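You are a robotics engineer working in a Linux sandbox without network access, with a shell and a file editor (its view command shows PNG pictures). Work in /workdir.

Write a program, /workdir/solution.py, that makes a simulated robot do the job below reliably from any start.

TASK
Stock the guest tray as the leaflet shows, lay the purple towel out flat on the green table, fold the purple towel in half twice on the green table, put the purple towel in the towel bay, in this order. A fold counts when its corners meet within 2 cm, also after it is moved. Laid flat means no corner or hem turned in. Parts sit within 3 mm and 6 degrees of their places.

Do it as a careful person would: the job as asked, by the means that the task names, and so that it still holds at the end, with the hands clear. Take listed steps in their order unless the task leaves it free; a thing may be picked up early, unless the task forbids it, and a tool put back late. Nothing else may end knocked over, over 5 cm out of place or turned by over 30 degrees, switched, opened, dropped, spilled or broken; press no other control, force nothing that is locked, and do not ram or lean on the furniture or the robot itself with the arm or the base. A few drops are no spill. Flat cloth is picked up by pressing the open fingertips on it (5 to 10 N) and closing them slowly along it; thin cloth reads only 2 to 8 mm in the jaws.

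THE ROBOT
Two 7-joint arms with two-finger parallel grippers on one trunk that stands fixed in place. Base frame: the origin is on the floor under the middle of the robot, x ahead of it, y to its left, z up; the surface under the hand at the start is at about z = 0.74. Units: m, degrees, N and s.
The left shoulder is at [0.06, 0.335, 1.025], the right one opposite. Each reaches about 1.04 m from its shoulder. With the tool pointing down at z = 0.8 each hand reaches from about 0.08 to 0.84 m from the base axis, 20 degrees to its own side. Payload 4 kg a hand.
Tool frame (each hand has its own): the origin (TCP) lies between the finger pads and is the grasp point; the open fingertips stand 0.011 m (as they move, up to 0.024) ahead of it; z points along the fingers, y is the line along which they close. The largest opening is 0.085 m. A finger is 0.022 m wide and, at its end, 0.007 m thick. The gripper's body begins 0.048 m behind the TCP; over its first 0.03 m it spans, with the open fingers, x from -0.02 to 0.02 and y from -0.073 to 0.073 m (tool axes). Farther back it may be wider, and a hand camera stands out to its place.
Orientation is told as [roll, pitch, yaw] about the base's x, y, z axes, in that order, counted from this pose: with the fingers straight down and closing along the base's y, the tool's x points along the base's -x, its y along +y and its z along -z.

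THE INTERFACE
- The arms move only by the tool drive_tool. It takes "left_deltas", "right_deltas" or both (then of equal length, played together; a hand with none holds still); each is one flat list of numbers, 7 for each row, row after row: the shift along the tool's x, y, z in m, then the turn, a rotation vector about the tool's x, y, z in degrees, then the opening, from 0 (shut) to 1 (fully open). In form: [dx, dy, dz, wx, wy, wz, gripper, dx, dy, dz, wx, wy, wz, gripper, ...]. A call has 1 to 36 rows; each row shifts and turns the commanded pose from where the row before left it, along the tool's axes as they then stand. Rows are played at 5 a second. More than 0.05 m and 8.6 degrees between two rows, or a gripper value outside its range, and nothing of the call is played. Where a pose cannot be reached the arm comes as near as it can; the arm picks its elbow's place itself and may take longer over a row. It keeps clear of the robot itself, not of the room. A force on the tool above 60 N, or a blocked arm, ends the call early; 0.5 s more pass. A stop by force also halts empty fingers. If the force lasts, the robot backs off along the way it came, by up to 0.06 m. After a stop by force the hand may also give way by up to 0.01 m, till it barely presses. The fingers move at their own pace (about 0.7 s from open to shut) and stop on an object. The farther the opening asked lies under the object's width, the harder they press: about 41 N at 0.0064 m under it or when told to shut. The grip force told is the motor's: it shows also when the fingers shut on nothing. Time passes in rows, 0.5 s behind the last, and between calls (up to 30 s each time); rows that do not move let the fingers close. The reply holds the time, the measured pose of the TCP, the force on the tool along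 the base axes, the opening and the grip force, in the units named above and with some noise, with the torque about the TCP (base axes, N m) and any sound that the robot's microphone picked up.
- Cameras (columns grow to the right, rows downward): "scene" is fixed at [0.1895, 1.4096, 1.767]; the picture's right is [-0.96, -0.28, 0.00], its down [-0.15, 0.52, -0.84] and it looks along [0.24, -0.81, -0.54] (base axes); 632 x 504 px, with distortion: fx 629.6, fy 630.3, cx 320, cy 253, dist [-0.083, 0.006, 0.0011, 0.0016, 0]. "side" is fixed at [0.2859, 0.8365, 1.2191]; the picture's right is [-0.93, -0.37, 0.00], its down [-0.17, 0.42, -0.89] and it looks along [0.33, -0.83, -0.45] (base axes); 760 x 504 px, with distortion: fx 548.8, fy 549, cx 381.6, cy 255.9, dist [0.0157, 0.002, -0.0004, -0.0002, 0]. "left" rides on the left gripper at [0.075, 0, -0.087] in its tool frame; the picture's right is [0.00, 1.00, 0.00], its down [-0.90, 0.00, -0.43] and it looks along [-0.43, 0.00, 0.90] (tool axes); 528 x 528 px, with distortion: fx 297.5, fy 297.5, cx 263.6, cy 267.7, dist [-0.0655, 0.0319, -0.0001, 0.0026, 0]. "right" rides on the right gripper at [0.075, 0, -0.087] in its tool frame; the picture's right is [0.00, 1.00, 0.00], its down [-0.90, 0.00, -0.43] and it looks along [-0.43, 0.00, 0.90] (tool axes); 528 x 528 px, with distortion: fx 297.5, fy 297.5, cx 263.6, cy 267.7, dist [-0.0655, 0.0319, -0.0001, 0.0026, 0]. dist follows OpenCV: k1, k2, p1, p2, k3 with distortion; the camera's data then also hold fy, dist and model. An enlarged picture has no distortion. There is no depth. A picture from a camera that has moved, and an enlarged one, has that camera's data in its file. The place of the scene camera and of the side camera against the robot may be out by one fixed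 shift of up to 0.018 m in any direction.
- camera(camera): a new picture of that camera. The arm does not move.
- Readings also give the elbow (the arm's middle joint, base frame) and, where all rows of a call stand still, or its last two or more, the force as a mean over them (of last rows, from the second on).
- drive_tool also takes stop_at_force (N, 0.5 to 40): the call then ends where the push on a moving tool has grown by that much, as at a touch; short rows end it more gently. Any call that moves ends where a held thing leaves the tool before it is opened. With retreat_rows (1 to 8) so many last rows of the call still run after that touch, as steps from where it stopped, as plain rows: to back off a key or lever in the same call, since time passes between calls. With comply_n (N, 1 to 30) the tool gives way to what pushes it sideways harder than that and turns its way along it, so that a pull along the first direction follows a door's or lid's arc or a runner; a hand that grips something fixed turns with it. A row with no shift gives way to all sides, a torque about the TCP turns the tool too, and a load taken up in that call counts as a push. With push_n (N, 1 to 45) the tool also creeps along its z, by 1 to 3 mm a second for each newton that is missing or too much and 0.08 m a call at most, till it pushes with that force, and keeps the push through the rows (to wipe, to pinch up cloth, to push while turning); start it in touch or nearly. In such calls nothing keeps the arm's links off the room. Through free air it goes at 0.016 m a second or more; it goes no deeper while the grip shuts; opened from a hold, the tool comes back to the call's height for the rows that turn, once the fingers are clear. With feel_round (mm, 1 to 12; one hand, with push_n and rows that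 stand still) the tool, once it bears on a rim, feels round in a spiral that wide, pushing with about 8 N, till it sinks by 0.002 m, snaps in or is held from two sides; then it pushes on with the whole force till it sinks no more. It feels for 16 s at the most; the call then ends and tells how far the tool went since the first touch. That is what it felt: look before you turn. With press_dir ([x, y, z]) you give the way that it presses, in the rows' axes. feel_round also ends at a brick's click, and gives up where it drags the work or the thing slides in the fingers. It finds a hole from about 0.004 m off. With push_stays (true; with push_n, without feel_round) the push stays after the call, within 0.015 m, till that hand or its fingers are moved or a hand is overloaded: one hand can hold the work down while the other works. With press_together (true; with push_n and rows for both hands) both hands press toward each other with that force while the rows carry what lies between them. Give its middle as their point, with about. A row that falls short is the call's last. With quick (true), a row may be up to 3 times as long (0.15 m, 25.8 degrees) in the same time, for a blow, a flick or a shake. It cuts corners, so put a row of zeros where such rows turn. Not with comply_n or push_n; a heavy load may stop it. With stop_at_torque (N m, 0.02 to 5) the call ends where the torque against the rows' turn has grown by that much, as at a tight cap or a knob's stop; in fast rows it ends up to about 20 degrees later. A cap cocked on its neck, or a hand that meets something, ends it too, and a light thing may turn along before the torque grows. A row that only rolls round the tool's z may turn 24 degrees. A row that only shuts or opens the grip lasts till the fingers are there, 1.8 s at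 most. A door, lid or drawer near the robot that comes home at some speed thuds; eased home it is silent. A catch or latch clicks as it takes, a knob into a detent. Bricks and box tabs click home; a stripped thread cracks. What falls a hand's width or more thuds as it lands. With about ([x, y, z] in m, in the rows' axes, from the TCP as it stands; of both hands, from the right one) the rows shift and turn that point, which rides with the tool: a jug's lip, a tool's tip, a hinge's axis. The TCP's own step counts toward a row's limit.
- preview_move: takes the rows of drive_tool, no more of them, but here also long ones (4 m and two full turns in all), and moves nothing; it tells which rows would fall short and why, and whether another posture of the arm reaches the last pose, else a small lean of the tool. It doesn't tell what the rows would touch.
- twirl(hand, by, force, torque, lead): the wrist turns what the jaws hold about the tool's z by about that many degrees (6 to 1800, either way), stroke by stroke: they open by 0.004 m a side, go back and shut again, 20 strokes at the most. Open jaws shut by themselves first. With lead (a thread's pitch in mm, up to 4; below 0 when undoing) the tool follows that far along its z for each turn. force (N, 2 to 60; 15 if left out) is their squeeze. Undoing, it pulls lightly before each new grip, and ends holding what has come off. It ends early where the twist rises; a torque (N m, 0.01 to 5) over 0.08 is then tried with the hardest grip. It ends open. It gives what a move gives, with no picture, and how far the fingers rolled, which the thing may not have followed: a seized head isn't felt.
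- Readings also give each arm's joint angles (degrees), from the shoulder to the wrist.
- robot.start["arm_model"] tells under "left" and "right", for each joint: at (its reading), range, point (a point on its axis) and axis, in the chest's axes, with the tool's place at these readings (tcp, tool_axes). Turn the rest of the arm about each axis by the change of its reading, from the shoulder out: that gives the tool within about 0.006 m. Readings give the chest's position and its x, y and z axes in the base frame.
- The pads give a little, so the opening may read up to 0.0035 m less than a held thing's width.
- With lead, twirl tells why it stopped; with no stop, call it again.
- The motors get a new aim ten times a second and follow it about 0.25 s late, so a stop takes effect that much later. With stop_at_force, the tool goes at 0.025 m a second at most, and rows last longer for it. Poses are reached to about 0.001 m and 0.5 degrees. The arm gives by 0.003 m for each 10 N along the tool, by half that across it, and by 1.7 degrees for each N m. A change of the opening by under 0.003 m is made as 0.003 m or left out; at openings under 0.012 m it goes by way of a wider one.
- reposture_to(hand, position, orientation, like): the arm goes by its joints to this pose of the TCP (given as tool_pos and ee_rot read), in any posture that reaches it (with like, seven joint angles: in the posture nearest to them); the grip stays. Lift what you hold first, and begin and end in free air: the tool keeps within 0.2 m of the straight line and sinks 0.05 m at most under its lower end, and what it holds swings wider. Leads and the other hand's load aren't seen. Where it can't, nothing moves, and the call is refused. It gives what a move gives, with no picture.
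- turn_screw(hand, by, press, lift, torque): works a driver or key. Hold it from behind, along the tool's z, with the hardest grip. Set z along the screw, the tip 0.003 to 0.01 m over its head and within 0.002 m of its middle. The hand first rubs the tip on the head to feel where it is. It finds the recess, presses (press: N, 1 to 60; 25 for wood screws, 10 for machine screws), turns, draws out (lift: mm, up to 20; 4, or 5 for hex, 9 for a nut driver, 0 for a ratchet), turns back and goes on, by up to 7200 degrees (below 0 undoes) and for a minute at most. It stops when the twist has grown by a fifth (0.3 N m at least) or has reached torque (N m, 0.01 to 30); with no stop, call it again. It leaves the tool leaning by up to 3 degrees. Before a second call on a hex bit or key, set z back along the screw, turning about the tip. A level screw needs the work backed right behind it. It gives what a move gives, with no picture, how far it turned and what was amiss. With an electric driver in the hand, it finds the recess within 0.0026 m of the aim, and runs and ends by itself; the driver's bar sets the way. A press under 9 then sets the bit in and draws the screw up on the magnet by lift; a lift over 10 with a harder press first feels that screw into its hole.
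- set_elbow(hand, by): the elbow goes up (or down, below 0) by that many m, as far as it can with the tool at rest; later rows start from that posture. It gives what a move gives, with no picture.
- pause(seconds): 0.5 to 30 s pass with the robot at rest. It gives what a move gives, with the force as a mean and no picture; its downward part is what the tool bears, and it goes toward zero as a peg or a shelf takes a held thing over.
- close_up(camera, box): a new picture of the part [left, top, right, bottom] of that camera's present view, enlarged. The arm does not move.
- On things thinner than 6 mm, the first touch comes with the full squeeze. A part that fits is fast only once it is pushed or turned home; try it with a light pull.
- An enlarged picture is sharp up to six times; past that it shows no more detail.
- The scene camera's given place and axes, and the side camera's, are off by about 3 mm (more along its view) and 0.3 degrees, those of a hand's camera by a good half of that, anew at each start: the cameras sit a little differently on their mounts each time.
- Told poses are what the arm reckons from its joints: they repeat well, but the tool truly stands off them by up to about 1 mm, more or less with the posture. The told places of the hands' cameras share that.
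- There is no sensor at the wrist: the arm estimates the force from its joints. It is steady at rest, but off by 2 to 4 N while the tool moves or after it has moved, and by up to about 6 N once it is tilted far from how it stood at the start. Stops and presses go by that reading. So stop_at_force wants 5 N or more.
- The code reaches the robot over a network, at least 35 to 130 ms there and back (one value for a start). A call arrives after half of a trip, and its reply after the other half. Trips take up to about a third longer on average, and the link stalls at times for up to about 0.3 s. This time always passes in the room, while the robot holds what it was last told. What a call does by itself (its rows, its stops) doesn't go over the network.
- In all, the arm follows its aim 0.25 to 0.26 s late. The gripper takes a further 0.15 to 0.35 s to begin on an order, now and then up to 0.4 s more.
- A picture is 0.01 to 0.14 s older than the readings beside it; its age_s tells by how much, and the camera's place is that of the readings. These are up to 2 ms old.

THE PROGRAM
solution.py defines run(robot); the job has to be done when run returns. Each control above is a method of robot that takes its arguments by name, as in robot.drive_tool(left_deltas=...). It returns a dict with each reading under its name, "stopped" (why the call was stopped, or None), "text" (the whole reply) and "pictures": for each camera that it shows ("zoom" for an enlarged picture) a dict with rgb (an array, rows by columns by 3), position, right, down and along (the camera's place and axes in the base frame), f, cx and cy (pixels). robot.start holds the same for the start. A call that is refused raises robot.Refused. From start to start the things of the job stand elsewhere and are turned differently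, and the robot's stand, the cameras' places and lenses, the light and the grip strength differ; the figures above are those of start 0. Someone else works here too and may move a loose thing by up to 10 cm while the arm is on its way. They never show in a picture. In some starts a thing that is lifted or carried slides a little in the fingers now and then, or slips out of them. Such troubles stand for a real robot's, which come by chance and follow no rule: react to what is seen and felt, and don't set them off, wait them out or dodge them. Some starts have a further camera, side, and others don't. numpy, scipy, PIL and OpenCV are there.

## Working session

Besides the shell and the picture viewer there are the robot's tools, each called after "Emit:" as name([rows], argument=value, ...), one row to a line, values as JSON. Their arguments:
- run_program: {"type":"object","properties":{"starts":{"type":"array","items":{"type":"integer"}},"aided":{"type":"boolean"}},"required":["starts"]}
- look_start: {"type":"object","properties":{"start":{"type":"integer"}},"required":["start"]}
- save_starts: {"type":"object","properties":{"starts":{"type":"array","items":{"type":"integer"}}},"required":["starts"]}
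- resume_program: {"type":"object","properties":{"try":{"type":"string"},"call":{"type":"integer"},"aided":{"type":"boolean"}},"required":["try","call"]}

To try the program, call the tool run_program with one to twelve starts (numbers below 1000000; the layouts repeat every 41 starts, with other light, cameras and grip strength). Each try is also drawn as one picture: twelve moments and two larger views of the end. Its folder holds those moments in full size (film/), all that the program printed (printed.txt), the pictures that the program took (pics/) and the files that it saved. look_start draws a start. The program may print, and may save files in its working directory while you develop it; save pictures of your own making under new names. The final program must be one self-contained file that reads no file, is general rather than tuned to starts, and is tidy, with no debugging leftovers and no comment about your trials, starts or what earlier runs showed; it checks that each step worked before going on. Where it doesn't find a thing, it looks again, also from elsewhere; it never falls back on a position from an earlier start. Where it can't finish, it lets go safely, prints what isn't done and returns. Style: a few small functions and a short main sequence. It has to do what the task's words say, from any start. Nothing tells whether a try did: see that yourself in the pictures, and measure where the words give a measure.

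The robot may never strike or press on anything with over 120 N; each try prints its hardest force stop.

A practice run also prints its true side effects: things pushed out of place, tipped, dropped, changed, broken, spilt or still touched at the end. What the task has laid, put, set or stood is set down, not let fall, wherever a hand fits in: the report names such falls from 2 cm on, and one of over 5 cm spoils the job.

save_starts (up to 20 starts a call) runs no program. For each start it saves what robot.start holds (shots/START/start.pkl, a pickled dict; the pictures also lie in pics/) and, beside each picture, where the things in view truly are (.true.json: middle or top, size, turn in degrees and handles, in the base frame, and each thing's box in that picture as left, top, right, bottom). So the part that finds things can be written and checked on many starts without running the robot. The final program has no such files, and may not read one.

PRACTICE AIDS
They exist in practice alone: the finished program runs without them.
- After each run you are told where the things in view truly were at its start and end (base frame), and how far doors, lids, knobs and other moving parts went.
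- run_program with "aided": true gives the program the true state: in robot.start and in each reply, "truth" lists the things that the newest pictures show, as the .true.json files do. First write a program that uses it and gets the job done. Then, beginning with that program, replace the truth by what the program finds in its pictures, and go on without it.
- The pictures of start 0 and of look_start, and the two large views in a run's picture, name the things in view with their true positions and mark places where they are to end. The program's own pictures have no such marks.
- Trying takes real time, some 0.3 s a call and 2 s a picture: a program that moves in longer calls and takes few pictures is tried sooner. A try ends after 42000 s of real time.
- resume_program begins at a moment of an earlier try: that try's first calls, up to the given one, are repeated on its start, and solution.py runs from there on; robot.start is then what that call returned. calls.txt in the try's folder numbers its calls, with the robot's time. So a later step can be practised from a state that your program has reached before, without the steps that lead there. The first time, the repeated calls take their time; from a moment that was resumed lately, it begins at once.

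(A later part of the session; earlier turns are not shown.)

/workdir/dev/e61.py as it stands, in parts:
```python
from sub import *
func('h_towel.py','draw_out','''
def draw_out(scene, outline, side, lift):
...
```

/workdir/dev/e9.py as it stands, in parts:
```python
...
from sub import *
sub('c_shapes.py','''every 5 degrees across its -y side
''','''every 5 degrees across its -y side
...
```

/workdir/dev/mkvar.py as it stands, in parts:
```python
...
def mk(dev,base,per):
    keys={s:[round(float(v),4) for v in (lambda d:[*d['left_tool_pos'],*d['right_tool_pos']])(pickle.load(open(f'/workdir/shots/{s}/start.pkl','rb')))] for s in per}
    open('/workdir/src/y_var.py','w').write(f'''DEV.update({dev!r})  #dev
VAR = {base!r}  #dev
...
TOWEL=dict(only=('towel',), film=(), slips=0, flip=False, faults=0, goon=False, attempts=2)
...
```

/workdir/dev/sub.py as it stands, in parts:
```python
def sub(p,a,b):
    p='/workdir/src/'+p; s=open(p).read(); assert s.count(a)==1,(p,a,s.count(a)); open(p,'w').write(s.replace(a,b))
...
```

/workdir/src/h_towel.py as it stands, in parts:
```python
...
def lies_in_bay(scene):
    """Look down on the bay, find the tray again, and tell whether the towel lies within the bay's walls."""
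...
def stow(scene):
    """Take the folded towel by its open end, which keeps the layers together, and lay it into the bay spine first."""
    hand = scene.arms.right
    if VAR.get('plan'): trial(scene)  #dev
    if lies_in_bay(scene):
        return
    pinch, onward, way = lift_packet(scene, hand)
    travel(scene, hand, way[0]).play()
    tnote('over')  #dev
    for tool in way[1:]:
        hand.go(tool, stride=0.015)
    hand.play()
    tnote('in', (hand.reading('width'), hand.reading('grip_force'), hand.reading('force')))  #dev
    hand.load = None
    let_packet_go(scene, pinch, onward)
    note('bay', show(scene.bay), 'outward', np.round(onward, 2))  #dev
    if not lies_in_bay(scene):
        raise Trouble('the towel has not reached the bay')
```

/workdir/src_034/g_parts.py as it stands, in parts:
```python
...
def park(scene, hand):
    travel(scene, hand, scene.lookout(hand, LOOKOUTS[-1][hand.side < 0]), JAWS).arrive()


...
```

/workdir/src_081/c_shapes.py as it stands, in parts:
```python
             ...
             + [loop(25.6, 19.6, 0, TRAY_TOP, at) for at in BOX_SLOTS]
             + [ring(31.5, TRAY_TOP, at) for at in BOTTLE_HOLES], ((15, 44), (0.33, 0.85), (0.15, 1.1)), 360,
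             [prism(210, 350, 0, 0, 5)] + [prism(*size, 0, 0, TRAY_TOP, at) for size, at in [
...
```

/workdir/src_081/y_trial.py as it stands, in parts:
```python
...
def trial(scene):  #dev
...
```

View /workdir/view/ex.png

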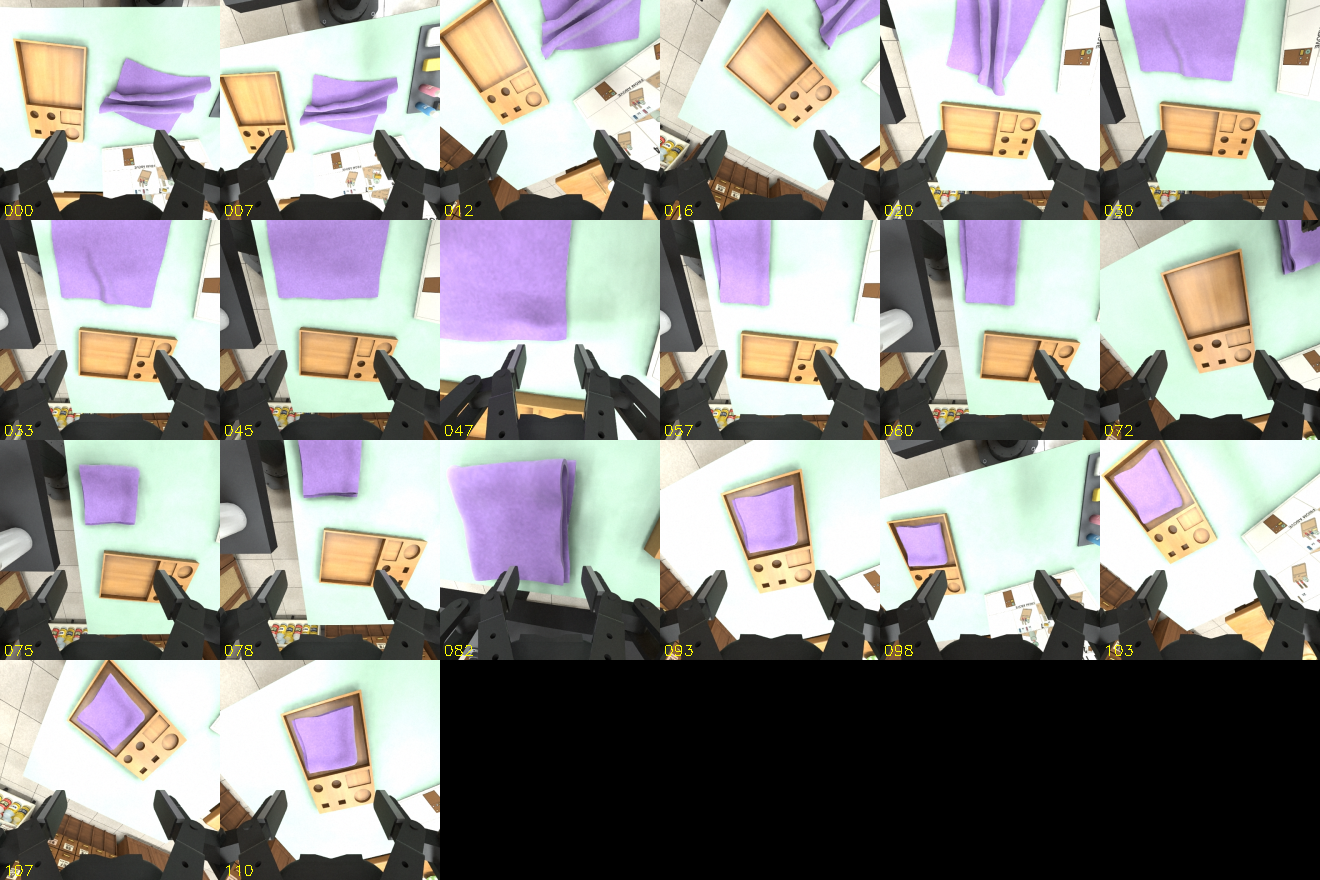

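```bash
cd /workdir; python3 - <<'E'
import cv2,numpy as np,glob,os,re
rows={}
for d in sorted(glob.glob('runs/*_start*')):
    s=int(d.split('start')[1]); run=int(d.split('/')[1][:3])
    fs=[f for h in('left','right') for f in sorted(glob.glob(d+f'/pics/0[01]*_{h}.png'))[1:4]]
    if len(fs)<6: continue
    if s not in rows:
        r=[]
        for k in (fs[:3],fs[3:]):
            im=np.array([cv2.imread(f)[:300:4,::4] for f in k]); r+= [(im[...,1]>=253).mean(),(im.min(-1)>=245).mean(),np.median(im[...,1])]
        rows[s]=[r,[]]
    n=len(open(d+'/calls.txt').readlines())
    rows[s][1].append('%d%s'%(run,'F' if n>160 else ''))
print(len(rows))
for s,(r,runs) in sorted(rows.items(),key=lambda kv:-max(kv[1][0][0],kv[1][0][3]))[:22]: print(s,np.round(r,2),runs[-5:])
print('darkest')
for s,(r,runs) in sorted(rows.items(),key=lambda kv:min(kv[1][0][2],kv[1][0][5]))[:6]: print(s,np.round(r,2),runs[-5:])
E
```

```text
112
658 [3.00e-02 1.00e-02 2.22e+02 3.60e-01 1.50e-01 2.28e+02] ['81', '82']
580 [6.00e-02 1.00e-02 2.23e+02 3.00e-01 4.00e-02 2.21e+02] ['77']
592 [2.10e-01 3.00e-02 2.17e+02 1.00e-02 1.00e-02 1.77e+02] ['77']
584 [0.00e+00 0.00e+00 1.54e+02 1.70e-01 2.00e-02 2.11e+02] ['77']
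616 [2.00e-02 1.00e-02 2.19e+02 1.60e-01 3.00e-02 2.28e+02] ['80']
617 [0.00e+00 0.00e+00 1.99e+02 1.40e-01 0.00e+00 1.99e+02] ['80']
522 [1.100e-01 3.000e-02 1.975e+02 1.000e-02 1.000e-02 1.630e+02] ['70F']
358 [8.00e-02 2.00e-02 1.94e+02 1.00e-02 0.00e+00 1.80e+02] ['56F']
12 [1.00e-02 2.00e-02 1.87e+02 7.00e-02 1.00e-02 2.01e+02] ['71F']
352 [5.00e-02 3.00e-02 1.89e+02 0.00e+00 0.00e+00 1.60e+02] ['56F']
516 [5.00e-02 3.00e-02 1.94e+02 1.00e-02 1.00e-02 1.66e+02] ['70F']
343 [0.00e+00 1.00e-02 1.83e+02 4.00e-02 0.00e+00 1.95e+02] ['56F']
14 [0.00e+00 1.00e-02 1.68e+02 4.00e-02 1.00e-02 1.71e+02] ['60', '69']
1130 [4.00e-02 3.00e-02 2.00e+02 1.00e-02 1.00e-02 1.59e+02] ['72F']
665 [2.0e-02 2.0e-02 1.9e+02 3.0e-02 0.0e+00 1.8e+02] ['81']
690 [1.00e-02 1.00e-02 1.63e+02 2.00e-02 0.00e+00 1.96e+02] ['81']
495 [2.00e-02 2.00e-02 2.22e+02 0.00e+00 0.00e+00 1.72e+02] ['70F']
1067 [2.00e-02 1.00e-02 2.23e+02 0.00e+00 0.00e+00 1.93e+02] ['72F']
425 [2.00e-02 2.00e-02 1.95e+02 0.00e+00 0.00e+00 1.49e+02] ['67F']
35 [2.00e-02 1.00e-02 1.81e+02 0.00e+00 0.00e+00 1.62e+02] ['63', '64']
594 [2.00e-02 1.00e-02 2.00e+02 0.00e+00 0.00e+00 1.88e+02] ['77']
627 [1.00e-02 1.00e-02 1.75e+02 0.00e+00 0.00e+00 1.61e+02] ['80']
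darkest
557 [  0.   0. 119.   0.   0. 111.] ['76']
362 [  0.   0. 121.   0.   0. 125.] ['56F']
573 [  0.   0. 123.   0.   0. 147.] ['76']
536 [0.00e+00 1.00e-02 1.76e+02 0.00e+00 0.00e+00 1.26e+02] ['76']
597 [  0.   0. 126.   0.   0. 127.] ['77']
634 [  0.   0. 126.   0.   0. 126.] ['80']
```

```bash
cd /workdir/dev; python3 - <<'E'
from sub import *
sub('c_shapes.py',"((15, 44), (0.33, 0.85), (0.15, 1.1)), 360,","((15, 58), (0.2, 0.85), (0.15, 1.1)), 360,")
sub('h_towel.py',"""    if VAR.get('plan'): trial(scene)  #dev
    if lies_in_bay(scene):""","""    if VAR.get('plan'): trial(scene)  #dev
    park(scene, hand.other)
    if lies_in_bay(scene):""")
from mkvar import *
mk(dict(TOWEL, only=None, attempts=12), {}, {})
E
cd ..; cat src/g_parts.py
```

```text
2178 solution.py

# ---------------------------------------------------------------- stocking the tray

NUDGES = 0.0007 * np.array([(0, 0, 0), (0, 0, 0), (1, 0, 0), (0, 1, 0), (-1, 0, 0), (0, -1, 0),
                            (1, -1, 0), (-1, 1, 0), (1, 1, 0), (-1, -1, 0)])
CORNER_FIRST = [(-3, 4, 12), (-3, -2, 12), (3, -2.5, 12), (3, -5, 11), (2, -8, 6), (0, -11, 0)]  # outward, up (mm), lean


def tidied(part, frame):
    """A fitted pose made exact where the part plainly stands level. A round part keeps its spin, or is given one."""
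    rotation = frame[:3, :3]
    if not part.shape.symmetry and 45 < tilt_of(frame) < 160:
        rotation = turn(Z, heading(rotation[:, 2])) @ turn(Y, tilt_of(frame))
    elif not part.shape.symmetry:
        rotation = turn(swing(part.frame[:3, 2], rotation[:, 2])) @ part.frame[:3, :3]
    if tilt_of(frame) < 3:
        rotation = turn(swing(rotation[:, 2], Z)) @ rotation
    return pose(place(frame, part.shape.middle), rotation) @ pose(-part.shape.middle)


def hollowness(shape, frame, view):
    """Above zero if the view shows a rim where the shape has one, below if it shows a closed face there."""
    points, normals, on_rim = outline(shape, frame, view)
    seen = on_rim & view.sees(points)
    return nearest_edges(view, view.project(points[seen]), normals[seen], seen[seen], 2)[1].mean() - 0.23 if seen.any() else 0


def either_way_up(scene, part, view):
    """The fit of the part near where it was, end for end if that matches better."""
    shape, fits = part.shape.bare(), []
    ends = (0,) if part.shape in (BOX, SOAP) else (0, 180)
    for guess, end in zip(rocked(shape, part.frame, np.outer(ends, part.frame[:3, 1])), ends):
        yawed = rocked(shape, guess, np.outer((0, -12, 12, -24, 24) if tilt_of(part.frame) > 45 else (0,), Z))
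        score, frame = match(shape, yawed, [view], 0.012, LOOSE, [other.middle for other in scene.others(part)])
        fits.append((score + hollowness(shape, frame, view) - 0.03 * bool(end), score, frame))
    note('close', part.name, [np.round(f[:2], 2).tolist() for f in fits], show(max(fits, key=by_score)[2]))  #dev
    return max(fits, key=by_score)[1:]


def floor_under(scene, part, point):
    """The height of what the part stands on there: its seat, the board or the table."""
    seat = scene.seat(part)[:3, 3]
    if part.deep and np.linalg.norm(flat(point - seat)) < 0.012:
        return seat[2]
    return TABLE + (BOARD.size[2] if scene.board.covers(point) else 0)


def close_look(scene, hand, part, tool, opening):
    """Hover at a pose and fit the part from there. One that rests level on a floor is fitted as just that."""
    park(scene, hand.other)
    travel(scene, hand, tool, min(opening, JAWS)).arrive()
    view, shape = scene.look(hand), part.shape.bare()
    score, frame = either_way_up(scene, part, view)
    middle = place(frame, shape.middle)
    floor = floor_under(scene, part, middle)
    rolls = (0, 90) if shape.symmetry and lies(frame) else (0,)
    levels = [resting(shape, levelled(frame[:3, :3] @ turn(Z, roll)), middle, floor) for roll in rolls]
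    level_score, level = match(shape, levels, [view], 0.008, (5, 5, 0.1, 0.1, 0.1, 10))
    note('  level', round(level_score, 2), show(level), truly(scene, part, level))  #dev
    if level_score > score - 0.06:
        score, frame = level_score, level
    keep(view, part.name + '_close', [(part.shape, frame)])  #dev
    if score < (SURE if shape.label else 0.5):
        raise part.missed(f'the {part.name} is no longer where it was')
    part.frame = by_print(part.shape, tidied(part, frame), [view])
    return view


def find_label(scene, hand, part):
    """Look at a standing bottle from one side after another; tells whether its label has been seen."""
    misfit = np.zeros(360)
    for _ in range(4):
        planner = Planner(scene, part)
        tools = [part.frame @ grip for grip, width in grips(part, 0)
                 if np.isfinite(planner.cost(hand, part.frame @ grip, width, PICK_ROOM))]
        if not tools:
            break
        tool = min(tools, key=lambda tool: abs(angle_between(tool[:3, 0], -part.frame[:3, 1]) - 35))
        view = close_look(scene, hand, part, backed(tool), part.shape.size[0] + PICK_ROOM)
        if tilt_of(part.frame) > 1:
            break
        misfit += label_fit(part.shape, pose(part.frame[:3, 3]), view)[0]
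        part.frame = pose(part.frame[:3, 3], turn(Z, misfit.argmin()))
        note('label', show(part.frame), truly(scene, part, part.frame))  #dev
        if label_aspect(part.frame, view) < 80:
            return True
    return False


def squeeze(hand, part, width):
    """Close on a part no harder than it takes: a toothbrush box would be crushed by jaws that shut."""
    hand.grip(width - (0.0045 if part.shape is BOX else 0.0028))
    if hand.reading('grip_force') < 9:
        hand.grip(hand.opening - 0.0032)
    if abs(hand.reading('width') - width) > 0.004 or not hand.holds():
        raise Trouble(f'the fingers missed the {part.name}')


def pick(scene, part, plan, replan):
    """Hover over the part, look again, take hold of it and queue the lift."""
    hand = plan.hand
    for _ in range(3):
        hover = backed(part.frame @ plan.grip)
        expected = part.frame
        close_look(scene, hand, part, hover, plan.width + PICK_ROOM)
        if angle_between(expected[:3, 2], part.frame[:3, 2]) > 45:
            raise Trouble(f'the {part.name} lies the other way round')
        if np.isinf(Planner(scene, part).cost(hand, part.frame @ plan.grip, plan.width, PICK_ROOM)):
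            plan = replan()
        if plan is None or plan.hand is not hand:
            raise Trouble(f'the {part.name} lies otherwise than it seemed')
        error = inverse(hover) @ backed(part.frame @ plan.grip)
        if np.linalg.norm(error[:3, 3]) < 0.03 and np.linalg.norm(rotvec(error[:3, :3])) < 25:
            break
    grasp = part.frame @ plan.grip
    hand.go(backed(grasp, BACK_OFF - 0.015), min(plan.width + PICK_ROOM, JAWS), 0.015).play()
    if hand.go(grasp, stride=0.005).play(stop_at_force=10):
        raise Trouble(f'the fingers met something over the {part.name}')
    squeeze(hand.go(grasp), part, plan.width)
    note('grip', part.name, plan.width, hand.reading('width'), hand.reading('grip_force'), rel(hand.measured(), grasp, grasp[:3, :3]), hand.reading('joint angles'))  #dev
    error = inverse(hand.aim) @ grasp  # the jaws make up for the rest of the arm's error
    hand.load, hand.held = part, pose(error[:3, 3] * (1, 0, 1), turn(Y, rotvec(error[:3, :3])[1])) @ inverse(plan.grip)
    part.seated, part.fell_at, part.missed_at = False, None, ()
    DEV['fresh'] = True  #dev
    hand.shift(0.024 * (part.frame[:3, 2] if tilt_of(part.frame) < 20 else Z), stride=0.012)
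    return plan


def look_in_hand(hand, view, doubt=0.08):
    """Find how the held part sits in the jaws: as before, unless it has slid beyond doubt. Tells whether it was found."""
    tool, shape = hand.aim, hand.load.shape.bare()
    axes, expected = tool[:3, :3], tool @ hand.held
    score, frame = match(shape, [expected], [view], 0.002, (2, 0.6, 0.05, 0.4, 0.4, 0.3), axes=axes)
    end_on = hand.load.shape is BOX and np.linalg.norm(flat(place(inverse(expected), view.position))) < 0.018
    angles = [0] if end_on else range(-15, 16, 3)  # seen end on, a box does not show its tilt
    slid = [moved(tool @ pose(rotation=turn(Y, angle)) @ hand.held, -Z * drop)
            for angle in angles for drop in np.arange(0, 0.013, 0.002)]
    slid_score, slid_frame = match(shape, slid, [view], 0.003, (2, 0.6, 2, 0.5, 3, 0.5), axes=axes)
    note('in hand', hand.load.name, round(score, 2), rel(frame, expected, axes), '| slid', round(slid_score, 2), rel(slid_frame, expected, axes))  #dev
    note('   exp', truly(None, hand.load, expected), 'fit', truly(None, hand.load, frame)[9:27], 'slid', truly(None, hand.load, slid_frame)[9:27])  #dev
    if slid_score > score + doubt * (1 + angle_between(slid_frame[:3, 2], frame[:3, 2]) / 10):
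        note('SLID')  #dev
        score, frame = slid_score, slid_frame
    if score > 0.35:
        spin = shape.label and label_spin(shape, frame, [view]) or 0
        hand.held = inverse(tool) @ frame @ pose(rotation=turn(Z, spin))
    hand.load.frame = tool @ hand.held
    return score > 0.35


def lower(hand, goal, force=7, beyond=0.008):
    """Go down until the held part bears on something; tells how far above the goal it ended."""
    hand.go(moved(goal, -beyond * Z), stride=0.002).play(stop_at_force=force)
    return ((hand.aim - goal) @ hand.held)[2, 3]


def release(hand):
    """Open the jaws a little and queue the way back."""
    hand.load.frame = hand.aim @ hand.held
    hand.load = None
    hand.grip(hand.reading('width') + PUT_ROOM)
    hand.go(backed(hand.aim), stride=0.022)


def set_down(scene, hand, goal):
    """Carry the held part to a pose on the table and leave it there."""
    part = hand.load
    travel(scene, hand, moved(goal @ inverse(hand.held), 0.022 * Z)).arrive()
    view = scene.look(hand)
    keep(view, part.name + '_relay', [(part.shape, hand.aim @ hand.held)])  #dev
    look_in_hand(hand, view)
    tool = goal @ inverse(hand.held)
    hand.go(moved(tool, 0.008 * Z), stride=0.007).play()
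    above = lower(hand, tool, beyond=tool[2, 3] - TABLE)
    note('set down', round(above * 1000, 1), hand.reading('force'))  #dev
    if above > 0.01:
        raise Trouble(f'something is in the way of the {part.name}')
    release(hand)
    part.frame = settled(part.shape, goal)


def put_aside(scene, hand):
    """Set the held part down on a free spot of the table, upright if the grip allows it."""
    part, grip = hand.load, inverse(hand.held)
    planner = Planner(scene, part)
    for tip, spot in itertools.product([np.eye(3), levelled((hand.aim @ hand.held)[:3, :3])], relay_spots(scene, part)):
        goals = [resting(part.shape, turn(Z, yaw) @ tip, spot, TABLE) for yaw in range(0, 360, 15)]
        costs = [planner.cost(hand, goal @ grip, hand.reading('width'), PUT_ROOM)
                 + abs(hand.unwound(goal @ grip) - hand.yaw) / 400 for goal in goals]
        if np.isfinite(min(costs)):
            return set_down(scene, hand.shift(0.025 * Z, stride=0.012), goals[np.argmin(costs)])


def sight_tray(scene, view, spot):
    """Fit the tray anew, so that a spot on its top (mm) is just where this view shows it."""
    rest = view.without(part for part in scene.parts if part.seated or part is scene.arms.right.load)
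    score, frame = match(TRAY, [scene.tray.frame], [rest], 0.01, (5, 5, 0.5, 0.1, 0.1, 2))
    note('tray', round(score, 2), show(frame), 'moved', mm(10 * (frame - scene.tray.frame)[:2, 3]))  #dev
    if score < 0.36 + 20 * distance(frame[:3, 3], scene.tray.frame[:3, 3]):
        raise Trouble('the tray is no longer where it was')
    spot = np.array([*spot, TRAY_TOP]) / 1000
    seen = view.on_level(view.project(place(frame, spot)), TABLE + spot[2])
    scene.tray.frame = pose(seen, turn(Z, heading(frame[:3, 0]))) @ pose(-spot)


def sight_seat(scene, hand, doubt=0.08):
    """Fit the held part and the tray in one picture, so that they share the camera's errors."""
    view = scene.look(hand)
    found = look_in_hand(hand, view, doubt)
    keep(view, hand.load.name + '_seat', [(hand.load.shape, hand.load.frame), (TRAY, scene.tray.frame)])  #dev
    if not found:
        raise Trouble(f'the {hand.load.name} has shifted in the fingers')
    sight_tray(scene, view, hand.load.seat[:2])


def corner_first(scene, hand, home, attempt):
    """Lean a box over its slot, and queue the rest: a corner dips in, slides into the slot's corner, and the box is righted.

    The depth of the dip is felt for. Tells how much higher than expected it was found.
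    """
    part, planner = hand.load, Planner(scene, hand.load)
    ways = []
    for side in (X + Y, X - Y, Y - X, -X - Y):
        corner, mouth = side * part.shape.size / 2, home @ hand.held @ pose(Z * part.depth)
        boxes = [mouth @ pose(corner + (side * out + Z * up) / 1000, turn(np.cross(Z, side), lean)) @ pose(-corner)
                 for out, up, lean in CORNER_FIRST]
        way = [box @ inverse(hand.held) for box in boxes]
        ways.append((planner.cost(hand, way[2], hand.reading('width'), 0), way))
    ways = [way for cost, way in sorted(ways, key=by_score) if np.isfinite(cost)]
    note('   corners', len(ways))  #dev
    if not ways:
        hand.go(moved(home, Z * (part.depth + 0.003)), stride=0.012).play()
        return 0
    first, *rest = ways[attempt % len(ways)]
    hand.go(first, stride=0.012).play()
    error = lower(hand, rest[0], 5) + 0.001
    note('   felt', round(error * 1000, 1), hand.reading('force'))  #dev
    for tool in rest:
        hand.go(moved(tool, Z * error), stride=0.01)
    return error


def seat(scene, hand, spin):
    """Lower the held part into its seat in small steps; where it catches on the rim, look and try again."""
    part = hand.load

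    def over(height, nudge=(0, 0, 0)):
        foot = moved(scene.seat(part) @ spin, Z * (part.depth + height) + flat(hand.aim[:3, :3] @ nudge))
        return foot @ inverse(hand.held)

    planned = over(-part.depth)
    travel(scene, hand, over(0.018)).arrive()
    sight_seat(scene, hand)
    for attempt, nudge in enumerate(NUDGES[:5] if part.shape is BOX else NUDGES):
        home = over(-part.depth)
        turned = np.linalg.norm(rotvec((inverse(planned) @ home)[:3, :3])) > 4
        if turned and np.isinf(Planner(scene, part).cost(hand, home, hand.reading('width'), PUT_ROOM)):
            raise Trouble(f'the {part.name} has turned in the fingers')
        hand.go(over(0.008), stride=0.006).play()
        sight_seat(scene, hand, 0.03 if attempt and part.shape is BOX else 0.08)
        home = over(-part.depth, nudge)
        if part.shape is BOX and VAR.get('boxerr'): e = VAR['boxerr'][part.seat[0] > 50]; home = moved(home, Z * e); note('INJECT height', e)  #dev
        if part.shape is BOX:
            home = moved(home, Z * corner_first(scene, hand, home, attempt))
        else:
            for height in (0.005, 0.003):
                hand.go(over(height, nudge)).play()
            hand.go(over(0.0015, nudge))
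        if fault(part): lower(hand.go(over(0.0015, np.array([0.003, 0, 0]) * DEV['rng'].choice((1, -1)))), over(-part.depth), 9); return release(hand)  #dev
        above = lower(hand, home)
        note('lowered', part.name, round(above * 1000, 1), rel(hand.aim @ hand.held, home @ hand.held, hand.aim[:3, :3]), hand.reading('force'), hand.reading('joint angles'))  #dev
        if 0.0015 < above < 0.7 * part.depth and part.deep:
            above = lower(hand, home, 11)
            note('  again', round(above * 1000, 1))  #dev
        if above < -0.0065:
            raise Trouble(f'there is nothing under the {part.name}')
        if above < (0.45 * part.depth if part.deep else 0.0014):
            return release(hand)
        if above > 0.7 * part.depth and part.shape is not BOX:
            hand.held = inverse(hand.aim) @ moved(hand.aim @ hand.held, Z * (part.depth - above))
        hand.shift(Z * max(0.004, part.depth - above), stride=0.004)
    raise Trouble(f'the {part.name} would not go into its seat')


def check_seated(scene, hand, part):
    """Look from two places whether the part is in its seat, and not perched on the rim or cocked."""
    views, sideways = [scene.look(hand)], hand.aim[:3, 1]
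    toward_shoulder = np.sign(sideways @ (hand.shoulder - hand.aim[:3, 3]))
    with suppress(Trouble):
        travel(scene, hand, within_reach(hand, moved(hand.aim, 0.07 * toward_shoulder * sideways + 0.04 * Z))).play()
    views.append(scene.look(hand))
    home = pose(scene.seat(part)[:3, 3], levelled(part.frame[:3, :3]))
    shape, cocked = part.shape.bare(above=part.depth * part.deep), 1 if part.deep else 4
    score, frame = match(shape, [home], views, 0.003, (2, 2, 0.5, 0.5, 0.5, 3))
    perched = [moved(home, Z * part.depth * share) for share in ((0, 1) if part.deep else (0, 0.5, 1))]
    rival = match(shape, perched, views, 0.005, (3, 3, 2, cocked, cocked, 3))
    note('check seated/free', round(score, 2), round(rival[0], 2))  #dev
    if rival[0] > score + (0.06 if part.deep else 0.025):
        score, frame = rival
    off = place(frame, shape.middle) - place(home, shape.middle)
    DEV['blind'] = False  #dev
    frame = by_print(part.shape, frame, views)
    if part.shape is BOX and VAR.get('upend') == part.seat[0] and not DEV.get('upended'): frame = frame @ pose(0.16 * Z, turn(Y, 180)); DEV['upended'] = DEV['blind'] = True; note('INJECT upend')  #dev
    note('check', part.name, round(score, 2), mm(off * 10), round(tilt_of(frame), 1), truly(scene, part, frame))  #dev
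    for k, view in enumerate(views): keep(view, part.name + '_check%d' % k, [(part.shape, home)])  #dev
    part.seated = (score > LIKELY and tilt_of(frame) < 4.5 and np.linalg.norm(flat(off)) < 0.004 and off[2] < 0.4 * part.depth
                   and not (shape.label and label_belies(shape, pose(frame[:3, 3], scene.seat(part)[:3, :3]), views)))
    part.frame = home if part.seated else frame
    if not part.seated:
        raise Trouble(f'the {part.name} does not sit in its place')


def relay_plan(scene, part):
    planner = Planner(scene, part)
    return planner.to_relay() or (planner.to_turn_over() if tilt_of(part.frame) > 45 else None)


def relay(scene, part):
    """Stand a part where the right hand can take it on from, or lay it so that it can be stood up, or clear a neighbour away."""
    near = [other for other in scene.others(part) if not other.seated and distance(other.middle, part.middle) < 0.12]
    for each in [part] + sorted(near, key=lambda other: distance(other.middle, part.middle)):
        if plan := relay_plan(scene, each):
            note('relay', each.name, plan.hand.name, round(plan.cost, 2), show(plan.goal), 'grip', show(plan.grip))  #dev
            plan = pick(scene, each, plan, lambda: relay_plan(scene, each))
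            return set_down(scene, plan.hand, plan.goal)
    raise part.missed(f'neither hand can get at the {part.name}')


def seating_plan(scene, part):
    """How the right hand can take the part to its seat from where it stands, if it can."""
    part.frame = tidied(part, part.frame)
    if tilt_of(part.frame) > 1 or part.shape.label and not find_label(scene, scene.arms.right, part):
        return None
    return Planner(scene, part).to_seat(part.frame)


def stock(scene, part):
    """Bring one part to its seat: by way of a relay spot, unless the right hand can take it as it stands."""
    for thing in (scene.tray, part):
        if thing.lost:
            raise Trouble(f'the {thing.name} is not to be seen')
    for _ in range(5):
        if plan := seating_plan(scene, part):
            break
        relay(scene, part)
    else:
        raise Trouble(f'the {part.name} could not be stood up')
    note('seat', part.name, round(plan.cost, 2), 'grip', show(plan.grip))  #dev
    plan = pick(scene, part, plan, lambda: Planner(scene, part).to_seat(part.frame))
    seat(scene, plan.hand, pose(rotation=scene.seat(part)[:3, :3].T @ plan.goal[:3, :3]))
    plan.hand.play()
    check_seated(scene, plan.hand, part)
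```

Emit:
run_program(starts=[658,580,592,584,616,617,557,573], aided=true)

```text
start 658: the program ran to its end; ended at 524 s after 164 calls; force stops 0; side effects: none; picture: runs/083_start658/film.png
truly, at the start (base frame, m): guest tray middle [0.523, -0.495, 0.753], turned -97.0 degrees; green rinsing cup middle [0.317, 0.295, 0.784], turned -155.0 degrees; green cup lid middle [0.405, 0.251, 0.761], turned -93.0 degrees; shampoo bottle middle [0.569, 0.128, 0.79], turned -93.0 degrees; body wash bottle middle [0.499, 0.132, 0.79], turned -93.0 degrees; white soap dish middle [0.34, 0.154, 0.756], turned -93.0 degrees; yellow soap bar middle [0.42, 0.15, 0.759], turned -93.0 degrees; toothbrush box middle [0.58, 0.263, 0.827], turned -93.0 degrees; toothbrush box middle [0.578, 0.203, 0.827], turned -93.0 degrees; purple towel middle [0.531, -0.154, 0.754], its own corners [[0.681, -0.061, 0.743], [0.449, 0.036, 0.744], [0.393, -0.25, 0.743], [0.577, -0.341, 0.758]], 63% lying open; green table top [0.67, -0.15, 0.74], turned -90.0 degrees; towel bay top [0.453, -0.487, 0.745], turned -97.0 degrees; grey parts board middle [0.457, 0.194, 0.753], turned -93.0 degrees
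truly, at the end (base frame, m): guest tray middle [0.523, -0.495, 0.753], turned -97.0 degrees; green rinsing cup middle [0.317, 0.295, 0.784], turned -155.0 degrees; green cup lid middle [0.405, 0.251, 0.761], turned -93.0 degrees; shampoo bottle middle [0.569, 0.128, 0.79], turned -93.0 degrees; body wash bottle middle [0.499, 0.132, 0.79], turned -93.0 degrees; white soap dish middle [0.34, 0.154, 0.756], turned -93.0 degrees; yellow soap bar middle [0.42, 0.15, 0.759], turned -93.0 degrees; toothbrush box middle [0.58, 0.263, 0.827], turned -93.0 degrees; toothbrush box middle [0.578, 0.203, 0.827], turned -93.0 degrees; purple towel middle [0.531, -0.154, 0.754], its own corners [[0.681, -0.061, 0.743], [0.449, 0.036, 0.744], [0.393, -0.25, 0.743], [0.577, -0.341, 0.758]], 63% lying open; green table top [0.67, -0.15, 0.74], turned -90.0 degrees; towel bay top [0.453, -0.487, 0.745], turned -97.0 degrees; grey parts board middle [0.457, 0.194, 0.753], turned -93.0 degrees
Trouble: neither hand can get at the cup
Trouble: neither hand can get at the cup
Trouble: neither hand can get at the cup
Trouble: neither hand can get at the cup
Trouble: neither hand can get at the cup
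Trouble: the cup is not to be seen
Trouble: the cup is not to be seen
Trouble: the cup is not to be seen
Trouble: the cup is not to be seen
Trouble: the cup is not to be seen
Trouble: the cup is not to be seen
Trouble: the cup is not to be seen
Stopped (too many attempts). Not done: seat the cup; seat the lid; seat the toothbrush box; seat the toothbrush box; seat the soap dish; seat the soap; seat the shampoo; seat the body wash; lay the towel flat and fold it; fold the towel again; put the towel in the bay

start 580: the program ran to its end; ended at 667 s after 318 calls; force stops 0; side effects: none; picture: runs/083_start580/film.png
truly, at the start (base frame, m): guest tray middle [0.564, -0.446, 0.753], turned -89.0 degrees; green rinsing cup middle [0.519, 0.276, 0.784], turned -92.0 degrees; green cup lid middle [0.429, 0.279, 0.761], turned -92.0 degrees; shampoo bottle middle [0.595, 0.158, 0.79], turned -92.0 degrees; body wash bottle middle [0.525, 0.161, 0.79], turned -92.0 degrees; white soap dish middle [0.325, 0.218, 0.755], turned 37.0 degrees; yellow soap bar middle [0.445, 0.179, 0.759], turned -92.0 degrees; toothbrush box middle [0.605, 0.293, 0.827], turned -92.0 degrees; toothbrush box middle [0.603, 0.233, 0.827], turned -92.0 degrees; purple towel middle [0.503, -0.072, 0.754], its own corners [[0.658, 0.013, 0.743], [0.428, 0.121, 0.746], [0.36, -0.159, 0.743], [0.538, -0.26, 0.758]], 63% lying open; green table top [0.67, -0.1, 0.74], turned -90.0 degrees; towel bay top [0.494, -0.447, 0.745], turned -89.0 degrees; grey parts board middle [0.482, 0.222, 0.753], turned -92.0 degrees; leaflet middle [0.818, -0.088, 0.873], turned -87.0 degrees
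truly, at the end (base frame, m): guest tray middle [0.563, -0.445, 0.753], turned -89.0 degrees; green rinsing cup middle [0.697, -0.382, 0.791], turned -120.0 degrees; green cup lid middle [0.697, -0.383, 0.836], turned -123.0 degrees; shampoo bottle middle [0.63, -0.458, 0.788], turned -89.0 degrees; body wash bottle middle [0.629, -0.52, 0.788], turned -90.0 degrees; white soap dish middle [0.629, -0.387, 0.769], turned 91.0 degrees; yellow soap bar middle [0.629, -0.387, 0.776], turned -89.0 degrees; toothbrush box middle [0.706, -0.515, 0.825], turned -89.0 degrees; toothbrush box middle [0.705, -0.456, 0.825], turned -89.0 degrees; purple towel middle [0.489, -0.445, 0.757], its own corners [[0.415, -0.531, 0.755], [0.423, -0.522, 0.768], [0.412, -0.515, 0.748], [0.411, -0.522, 0.753]], 27% lying open; green table top [0.67, -0.1, 0.74], turned -90.0 degrees; towel bay top [0.493, -0.446, 0.745], turned -89.0 degrees; grey parts board middle [0.482, 0.222, 0.753], turned -92.0 degrees
truly, parts that move: brown carton left bottom flap turns from 90 (shut) to 0 (open) degrees: 0 at the start, 0 to 0 on the way, 0 at the end; brown carton front bottom flap turns from 90 (shut) to 0 (open) degrees: 0 at the start, 0 to 0 on the way, 0 at the end; brown carton right bottom flap turns from 90 (shut) to 0 (open) degrees: -0 at the start, -0 to -0 on the way, -0 at the end; brown carton back bottom flap turns from 90 (shut) to 0 (open) degrees: 0 at the start, 0 to 0 on the way, 0 at the end

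start 592: the program ran to its end; ended at 910 s after 426 calls; force stops 0; side effects: none; picture: runs/083_start592/film.png
truly, at the start (base frame, m): guest tray middle [0.663, -0.374, 0.753], turned -19.0 degrees; green rinsing cup middle [0.62, 0.43, 0.784], turned -95.0 degrees; green cup lid middle [0.53, 0.438, 0.761], turned -95.0 degrees; shampoo bottle middle [0.689, 0.308, 0.79], turned -95.0 degrees; body wash bottle middle [0.464, 0.324, 0.79], turned 55.0 degrees; white soap dish middle [0.449, 0.475, 0.756], turned 178.0 degrees; yellow soap bar middle [0.541, 0.336, 0.759], turned -95.0 degrees; toothbrush box middle [0.706, 0.442, 0.827], turned -95.0 degrees; toothbrush box middle [0.701, 0.383, 0.827], turned -95.0 degrees; purple towel middle [0.591, 0.07, 0.754], its own corners [[0.755, 0.138, 0.743], [0.542, 0.272, 0.744], [0.439, -0.001, 0.743], [0.605, -0.121, 0.758]], 63% lying open; green table top [0.77, 0.05, 0.74], turned -90.0 degrees; towel bay top [0.64, -0.44, 0.745], turned -19.0 degrees; grey parts board middle [0.58, 0.378, 0.753], turned -95.0 degrees
truly, at the end (base frame, m): guest tray middle [0.662, -0.374, 0.753], turned -19.0 degrees; green rinsing cup middle [0.646, -0.227, 0.791], turned -100.0 degrees; green cup lid middle [0.647, -0.226, 0.836], turned -92.0 degrees; shampoo bottle middle [0.697, -0.315, 0.788], turned -19.0 degrees; body wash bottle middle [0.756, -0.335, 0.788], turned -19.0 degrees; white soap dish middle [0.628, -0.292, 0.769], turned -19.0 degrees; yellow soap bar middle [0.628, -0.292, 0.776], turned 161.0 degrees; toothbrush box middle [0.718, -0.242, 0.825], turned -19.0 degrees; toothbrush box middle [0.776, -0.263, 0.825], turned 161.0 degrees; purple towel middle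 [0.633, -0.451, 0.76], its own corners [[0.538, -0.501, 0.753], [0.533, -0.471, 0.763], [0.533, -0.489, 0.748], [0.533, -0.479, 0.756]], 27% lying open; green table top [0.77, 0.05, 0.74], turned -90.0 degrees; towel bay top [0.64, -0.44, 0.745], turned -19.0 degrees; grey parts board middle [0.58, 0.378, 0.753], turned -95.0 degrees
truly, parts that move: brown carton left bottom flap turns from 90 (shut) to 0 (open) degrees: 0 at the start, 0 to 0 on the way, 0 at the end; brown carton front bottom flap turns from 90 (shut) to 0 (open) degrees: 0 at the start, 0 to 0 on the way, 0 at the end; brown carton back bottom flap turns from 90 (shut) to 0 (open) degrees: 0 at the start, 0 to 0 on the way, 0 at the end; brown carton right bottom flap turns from 90 (shut) to 0 (open) degrees: -0 at the start, -0 to -0 on the way, -0 at the end
Trouble: the soap dish lies the other way round
Trouble: the soap dish lies the other way round
Trouble: stopped in row 8 (left hand): the held thing left the tool; the commanded pose is now the measured one
Trouble: stopped in row 6 (right hand): the held thing left the tool; the commanded pose is now the measured one

start 584: the program ran to its end; ended at 611 s after 292 calls; force stops 0; side effects: none; picture: runs/083_start584/film.png
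truly, at the start (base frame, m): guest tray middle [0.731, -0.587, 0.753], turned 29.0 degrees; green rinsing cup middle [0.409, 0.241, 0.784], turned 68.0 degrees; green cup lid middle [0.501, 0.226, 0.761], turned -89.0 degrees; shampoo bottle middle [0.674, 0.116, 0.79], turned -89.0 degrees; body wash bottle middle [0.604, 0.114, 0.79], turned -89.0 degrees; white soap dish middle [0.42, 0.127, 0.756], turned -46.0 degrees; yellow soap bar middle [0.524, 0.127, 0.759], turned -89.0 degrees; toothbrush box middle [0.675, 0.251, 0.827], turned -89.0 degrees; toothbrush box middle [0.677, 0.191, 0.827], turned -89.0 degrees; purple towel middle [0.646, -0.116, 0.754], its own corners [[0.778, 0.001, 0.743], [0.534, 0.058, 0.744], [0.526, -0.233, 0.743], [0.722, -0.293, 0.758]], 63% lying open; green table top [0.77, -0.15, 0.74], turned -90.0 degrees; towel bay top [0.765, -0.649, 0.745], turned 29.0 degrees
truly, at the end (base frame, m): guest tray middle [0.731, -0.587, 0.753], turned 29.0 degrees; green rinsing cup middle [0.611, -0.499, 0.791], turned 64.0 degrees; green cup lid middle [0.612, -0.499, 0.836], turned -83.0 degrees; shampoo bottle middle [0.712, -0.522, 0.788], turned 28.0 degrees; body wash bottle middle [0.766, -0.492, 0.788], turned 27.0 degrees; white soap dish middle [0.649, -0.557, 0.769], turned -151.0 degrees; yellow soap bar middle [0.65, -0.557, 0.776], turned -151.0 degrees; toothbrush box middle [0.674, -0.457, 0.825], turned -151.0 degrees; toothbrush box middle [0.726, -0.427, 0.825], turned -151.0 degrees; purple towel middle [0.762, -0.652, 0.758], its own corners [[0.738, -0.757, 0.758], [0.734, -0.752, 0.766], [0.735, -0.755, 0.748], [0.734, -0.756, 0.754]], 27% lying open; green table top [0.77, -0.15, 0.74], turned -90.0 degrees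; towel bay top [0.765, -0.649, 0.745], turned 29.0 degrees; grey parts board middle [0.557, 0.173, 0.753], turned -89.0 degrees

start 616: the program ran to its end; ended at 622 s after 311 calls; force stops 0; side effects: none; picture: runs/083_start616/film.png
truly, at the start (base frame, m): guest tray middle [0.641, -0.495, 0.753], turned 103.0 degrees; green rinsing cup middle [0.298, 0.28, 0.781], turned -123.0 degrees; green cup lid middle [0.416, 0.291, 0.761], turned -88.0 degrees; shampoo bottle middle [0.59, 0.182, 0.79], turned -88.0 degrees; body wash bottle middle [0.52, 0.179, 0.79], turned -88.0 degrees; white soap dish middle [0.368, 0.175, 0.756], turned 95.0 degrees; yellow soap bar middle [0.44, 0.192, 0.759], turned -88.0 degrees; toothbrush box middle [0.591, 0.317, 0.827], turned -88.0 degrees; toothbrush box middle [0.593, 0.257, 0.827], turned -88.0 degrees; purple towel middle [0.511, -0.099, 0.754], its own corners [[0.647, 0.015, 0.743], [0.403, 0.078, 0.744], [0.388, -0.213, 0.743], [0.583, -0.277, 0.758]], 63% lying open; green table top [0.67, -0.1, 0.74], turned -90.0 degrees; towel bay top [0.709, -0.48, 0.745], turned 103.0 degrees; grey parts board middle [0.473, 0.238, 0.753], turned -88.0 degrees
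truly, at the end (base frame, m): guest tray middle [0.641, -0.495, 0.753], turned 103.0 degrees; green rinsing cup middle [0.523, -0.586, 0.791], turned -125.0 degrees; green cup lid middle [0.523, -0.585, 0.836], turned -89.0 degrees; shampoo bottle middle [0.574, -0.497, 0.788], turned 104.0 degrees; body wash bottle middle [0.559, -0.436, 0.788], turned 103.0 degrees; white soap dish middle [0.589, -0.567, 0.769], turned 103.0 degrees; yellow soap bar middle [0.59, -0.566, 0.776], turned -77.0 degrees; toothbrush box middle [0.487, -0.456, 0.825], turned -77.0 degrees; toothbrush box middle [0.5, -0.515, 0.825], turned -77.0 degrees; purple towel middle [0.711, -0.48, 0.757], its own corners [[0.637, -0.562, 0.758], [0.638, -0.551, 0.772], [0.634, -0.555, 0.748], [0.637, -0.556, 0.753]], 26% lying open; green table top [0.67, -0.1, 0.74], turned -90.0 degrees; towel bay top [0.709, -0.48, 0.745], turned 103.0 degrees; grey parts board middle [0.473, 0.238, 0.753], turned -88.0 degrees

start 617: the program ran to its end; ended at 603 s after 308 calls; force stops 0; side effects: none; picture: runs/083_start617/film.png
truly, at the start (base frame, m): guest tray middle [0.523, -0.495, 0.753], turned -97.0 degrees; green rinsing cup middle [0.317, 0.295, 0.784], turned -155.0 degrees; green cup lid middle [0.405, 0.251, 0.761], turned -93.0 degrees; shampoo bottle middle [0.569, 0.128, 0.79], turned -93.0 degrees; body wash bottle middle [0.499, 0.132, 0.79], turned -93.0 degrees; white soap dish middle [0.34, 0.154, 0.756], turned -93.0 degrees; yellow soap bar middle [0.42, 0.15, 0.759], turned -93.0 degrees; toothbrush box middle [0.58, 0.263, 0.827], turned -93.0 degrees; toothbrush box middle [0.578, 0.203, 0.827], turned -93.0 degrees; purple towel middle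 [0.531, -0.154, 0.754], its own corners [[0.681, -0.061, 0.743], [0.449, 0.036, 0.744], [0.393, -0.25, 0.743], [0.577, -0.341, 0.758]], 63% lying open; green table top [0.67, -0.15, 0.74], turned -90.0 degrees; towel bay top [0.453, -0.487, 0.745], turned -97.0 degrees; grey parts board middle [0.457, 0.194, 0.753], turned -93.0 degrees; leaflet middle [0.827, -0.117, 0.873], turned -83.0 degrees
truly, at the end (base frame, m): guest tray middle [0.522, -0.495, 0.753], turned -97.0 degrees; green rinsing cup middle [0.664, -0.45, 0.791], turned 151.0 degrees; green cup lid middle [0.664, -0.45, 0.836], turned -141.0 degrees; shampoo bottle middle [0.586, -0.517, 0.788], turned -97.0 degrees; body wash bottle middle [0.579, -0.579, 0.788], turned -98.0 degrees; white soap dish middle [0.595, -0.446, 0.769], turned -97.0 degrees; yellow soap bar middle [0.596, -0.446, 0.776], turned -97.0 degrees; toothbrush box middle [0.655, -0.583, 0.825], turned -97.0 degrees; toothbrush box middle [0.662, -0.525, 0.825], turned -97.0 degrees; purple towel middle [0.452, -0.487, 0.76], its own corners [[0.367, -0.549, 0.759], [0.368, -0.545, 0.766], [0.36, -0.54, 0.748], [0.363, -0.549, 0.752]], 27% lying open; green table top [0.67, -0.15, 0.74], turned -90.0 degrees; towel bay top [0.453, -0.486, 0.745], turned -97.0 degrees; grey parts board middle [0.457, 0.194, 0.753], turned -93.0 degrees
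Trouble: stopped in row 7 (right hand): the held thing left the tool; the commanded pose is now the measured one

start 557: the program ran to its end; ended at 631 s after 314 calls; force stops 0; side effects: none; picture: runs/083_start557/film.png
truly, at the start (base frame, m): guest tray middle [0.671, -0.319, 0.753], turned -96.0 degrees; green rinsing cup middle [0.656, 0.382, 0.784], turned -88.0 degrees; green cup lid middle [0.566, 0.379, 0.761], turned -88.0 degrees; shampoo bottle middle [0.74, 0.269, 0.79], turned -88.0 degrees; body wash bottle middle [0.67, 0.267, 0.79], turned -88.0 degrees; white soap dish middle [0.454, 0.365, 0.754], turned 130.0 degrees; yellow soap bar middle [0.487, 0.259, 0.759], turned 75.0 degrees; toothbrush box middle [0.741, 0.404, 0.827], turned -88.0 degrees; toothbrush box middle [0.742, 0.344, 0.827], turned -88.0 degrees; purple towel middle [0.626, 0.012, 0.754], its own corners [[0.787, 0.085, 0.743], [0.571, 0.213, 0.744], [0.476, -0.063, 0.743], [0.645, -0.178, 0.758]], 63% lying open; green table top [0.82, 0.0, 0.74], turned -90.0 degrees; towel bay top [0.601, -0.311, 0.745], turned -96.0 degrees; grey parts board middle [0.623, 0.326, 0.753], turned -88.0 degrees; dried plum tin middle [0.513, -0.19, 0.561], turned -90.0 degrees
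truly, at the end (base frame, m): guest tray middle [0.671, -0.319, 0.753], turned -96.0 degrees; green rinsing cup middle [0.812, -0.272, 0.791], turned -93.0 degrees; green cup lid middle [0.811, -0.273, 0.836], turned -99.0 degrees; shampoo bottle middle [0.736, -0.341, 0.788], turned -97.0 degrees; body wash bottle middle [0.728, -0.403, 0.788], turned -97.0 degrees; white soap dish middle [0.743, -0.269, 0.769], turned 84.0 degrees; yellow soap bar middle [0.742, -0.269, 0.776], turned 84.0 degrees; toothbrush box middle [0.804, -0.406, 0.825], turned -96.0 degrees; toothbrush box middle [0.81, -0.347, 0.825], turned -96.0 degrees; purple towel middle [0.602, -0.319, 0.757], its own corners [[0.508, -0.379, 0.758], [0.509, -0.37, 0.765], [0.513, -0.376, 0.748], [0.509, -0.373, 0.753]], 27% lying open; green table top [0.82, 0.0, 0.74], turned -90.0 degrees; towel bay top [0.601, -0.311, 0.745], turned -96.0 degrees; grey parts board middle [0.623, 0.326, 0.753], turned -88.0 degrees
truly, parts that move: brown carton left bottom flap turns from 90 (shut) to 0 (open) degrees: 0 at the start, 0 to 0 on the way, 0 at the end; brown carton front bottom flap turns from 90 (shut) to 0 (open) degrees: 0 at the start, 0 to 0 on the way, 0 at the end; brown carton back bottom flap turns from 90 (shut) to 0 (open) degrees: 0 at the start, 0 to 0 on the way, 0 at the end; brown carton right bottom flap turns from 90 (shut) to 0 (open) degrees: -0 at the start, -0 to -0 on the way, -0 at the end

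start 573: the program ran to its end; ended at 591 s after 302 calls; force stops 0; side effects: none; picture: runs/083_start573/film.png
truly, at the start (base frame, m): guest tray middle [0.732, -0.438, 0.753], turned 105.0 degrees; green rinsing cup middle [0.605, 0.321, 0.784], turned -92.0 degrees; green cup lid middle [0.429, 0.354, 0.761], turned -147.0 degrees; shampoo bottle middle [0.682, 0.204, 0.79], turned -92.0 degrees; body wash bottle middle [0.612, 0.206, 0.79], turned -92.0 degrees; white soap dish middle [0.413, 0.214, 0.755], turned -24.0 degrees; yellow soap bar middle [0.532, 0.223, 0.759], turned -92.0 degrees; toothbrush box middle [0.691, 0.338, 0.827], turned -92.0 degrees; toothbrush box middle [0.689, 0.278, 0.827], turned -92.0 degrees; purple towel middle [0.633, -0.009, 0.754], its own corners [[0.771, 0.102, 0.743], [0.523, 0.167, 0.75], [0.508, -0.121, 0.743], [0.7, -0.189, 0.758]], 62% lying open; green table top [0.77, -0.05, 0.74], turned -90.0 degrees; towel bay top [0.8, -0.42, 0.745], turned 105.0 degrees; nougat box middle [0.56, -0.287, 0.559], turned -90.0 degrees
truly, at the end (base frame, m): guest tray middle [0.732, -0.438, 0.753], turned 105.0 degrees; green rinsing cup middle [0.617, -0.531, 0.791], turned -95.0 degrees; green cup lid middle [0.617, -0.531, 0.836], turned -143.0 degrees; shampoo bottle middle [0.665, -0.442, 0.788], turned 105.0 degrees; body wash bottle middle [0.649, -0.381, 0.788], turned 104.0 degrees; white soap dish middle [0.683, -0.511, 0.769], turned -75.0 degrees; yellow soap bar middle [0.683, -0.511, 0.776], turned -75.0 degrees; toothbrush box middle [0.577, -0.404, 0.825], turned -75.0 degrees; toothbrush box middle [0.592, -0.461, 0.825], turned -75.0 degrees; purple towel middle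 [0.8, -0.429, 0.758], its own corners [[0.739, -0.519, 0.759], [0.742, -0.517, 0.766], [0.732, -0.512, 0.748], [0.742, -0.516, 0.753]], 27% lying open; green table top [0.77, -0.05, 0.74], turned -90.0 degrees; towel bay top [0.8, -0.42, 0.745], turned 105.0 degrees; grey parts board middle [0.568, 0.267, 0.753], turned -92.0 degrees
truly, parts that move: brown carton left wall turns from 90 (shut) to 0 (open) degrees: 2 at the start, 2 to 2 on the way, 2 at the end; brown carton left bottom flap turns from 90 (shut) to 0 (open) degrees: 0 at the start, 0 to 0 on the way, 0 at the end; brown carton front bottom flap turns from 90 (shut) to 0 (open) degrees: 0 at the start, 0 to 0 on the way, 0 at the end; brown carton back bottom flap turns from 90 (shut) to 0 (open) degrees: 0 at the start, 0 to 0 on the way, 0 at the end; brown carton right bottom flap turns from 90 (shut) to 0 (open) degrees: -0 at the start, -0 to -0 on the way, -0 at the end; brown carton back wall turns from 90 (shut) to 0 (open) degrees: 178 at the start, 178 to 178 on the way, 178 at the end; brown carton right wall turns from 90 (shut) to 0 (open) degrees: 2 at the start, 2 to 2 on the way, 2 at the end
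```

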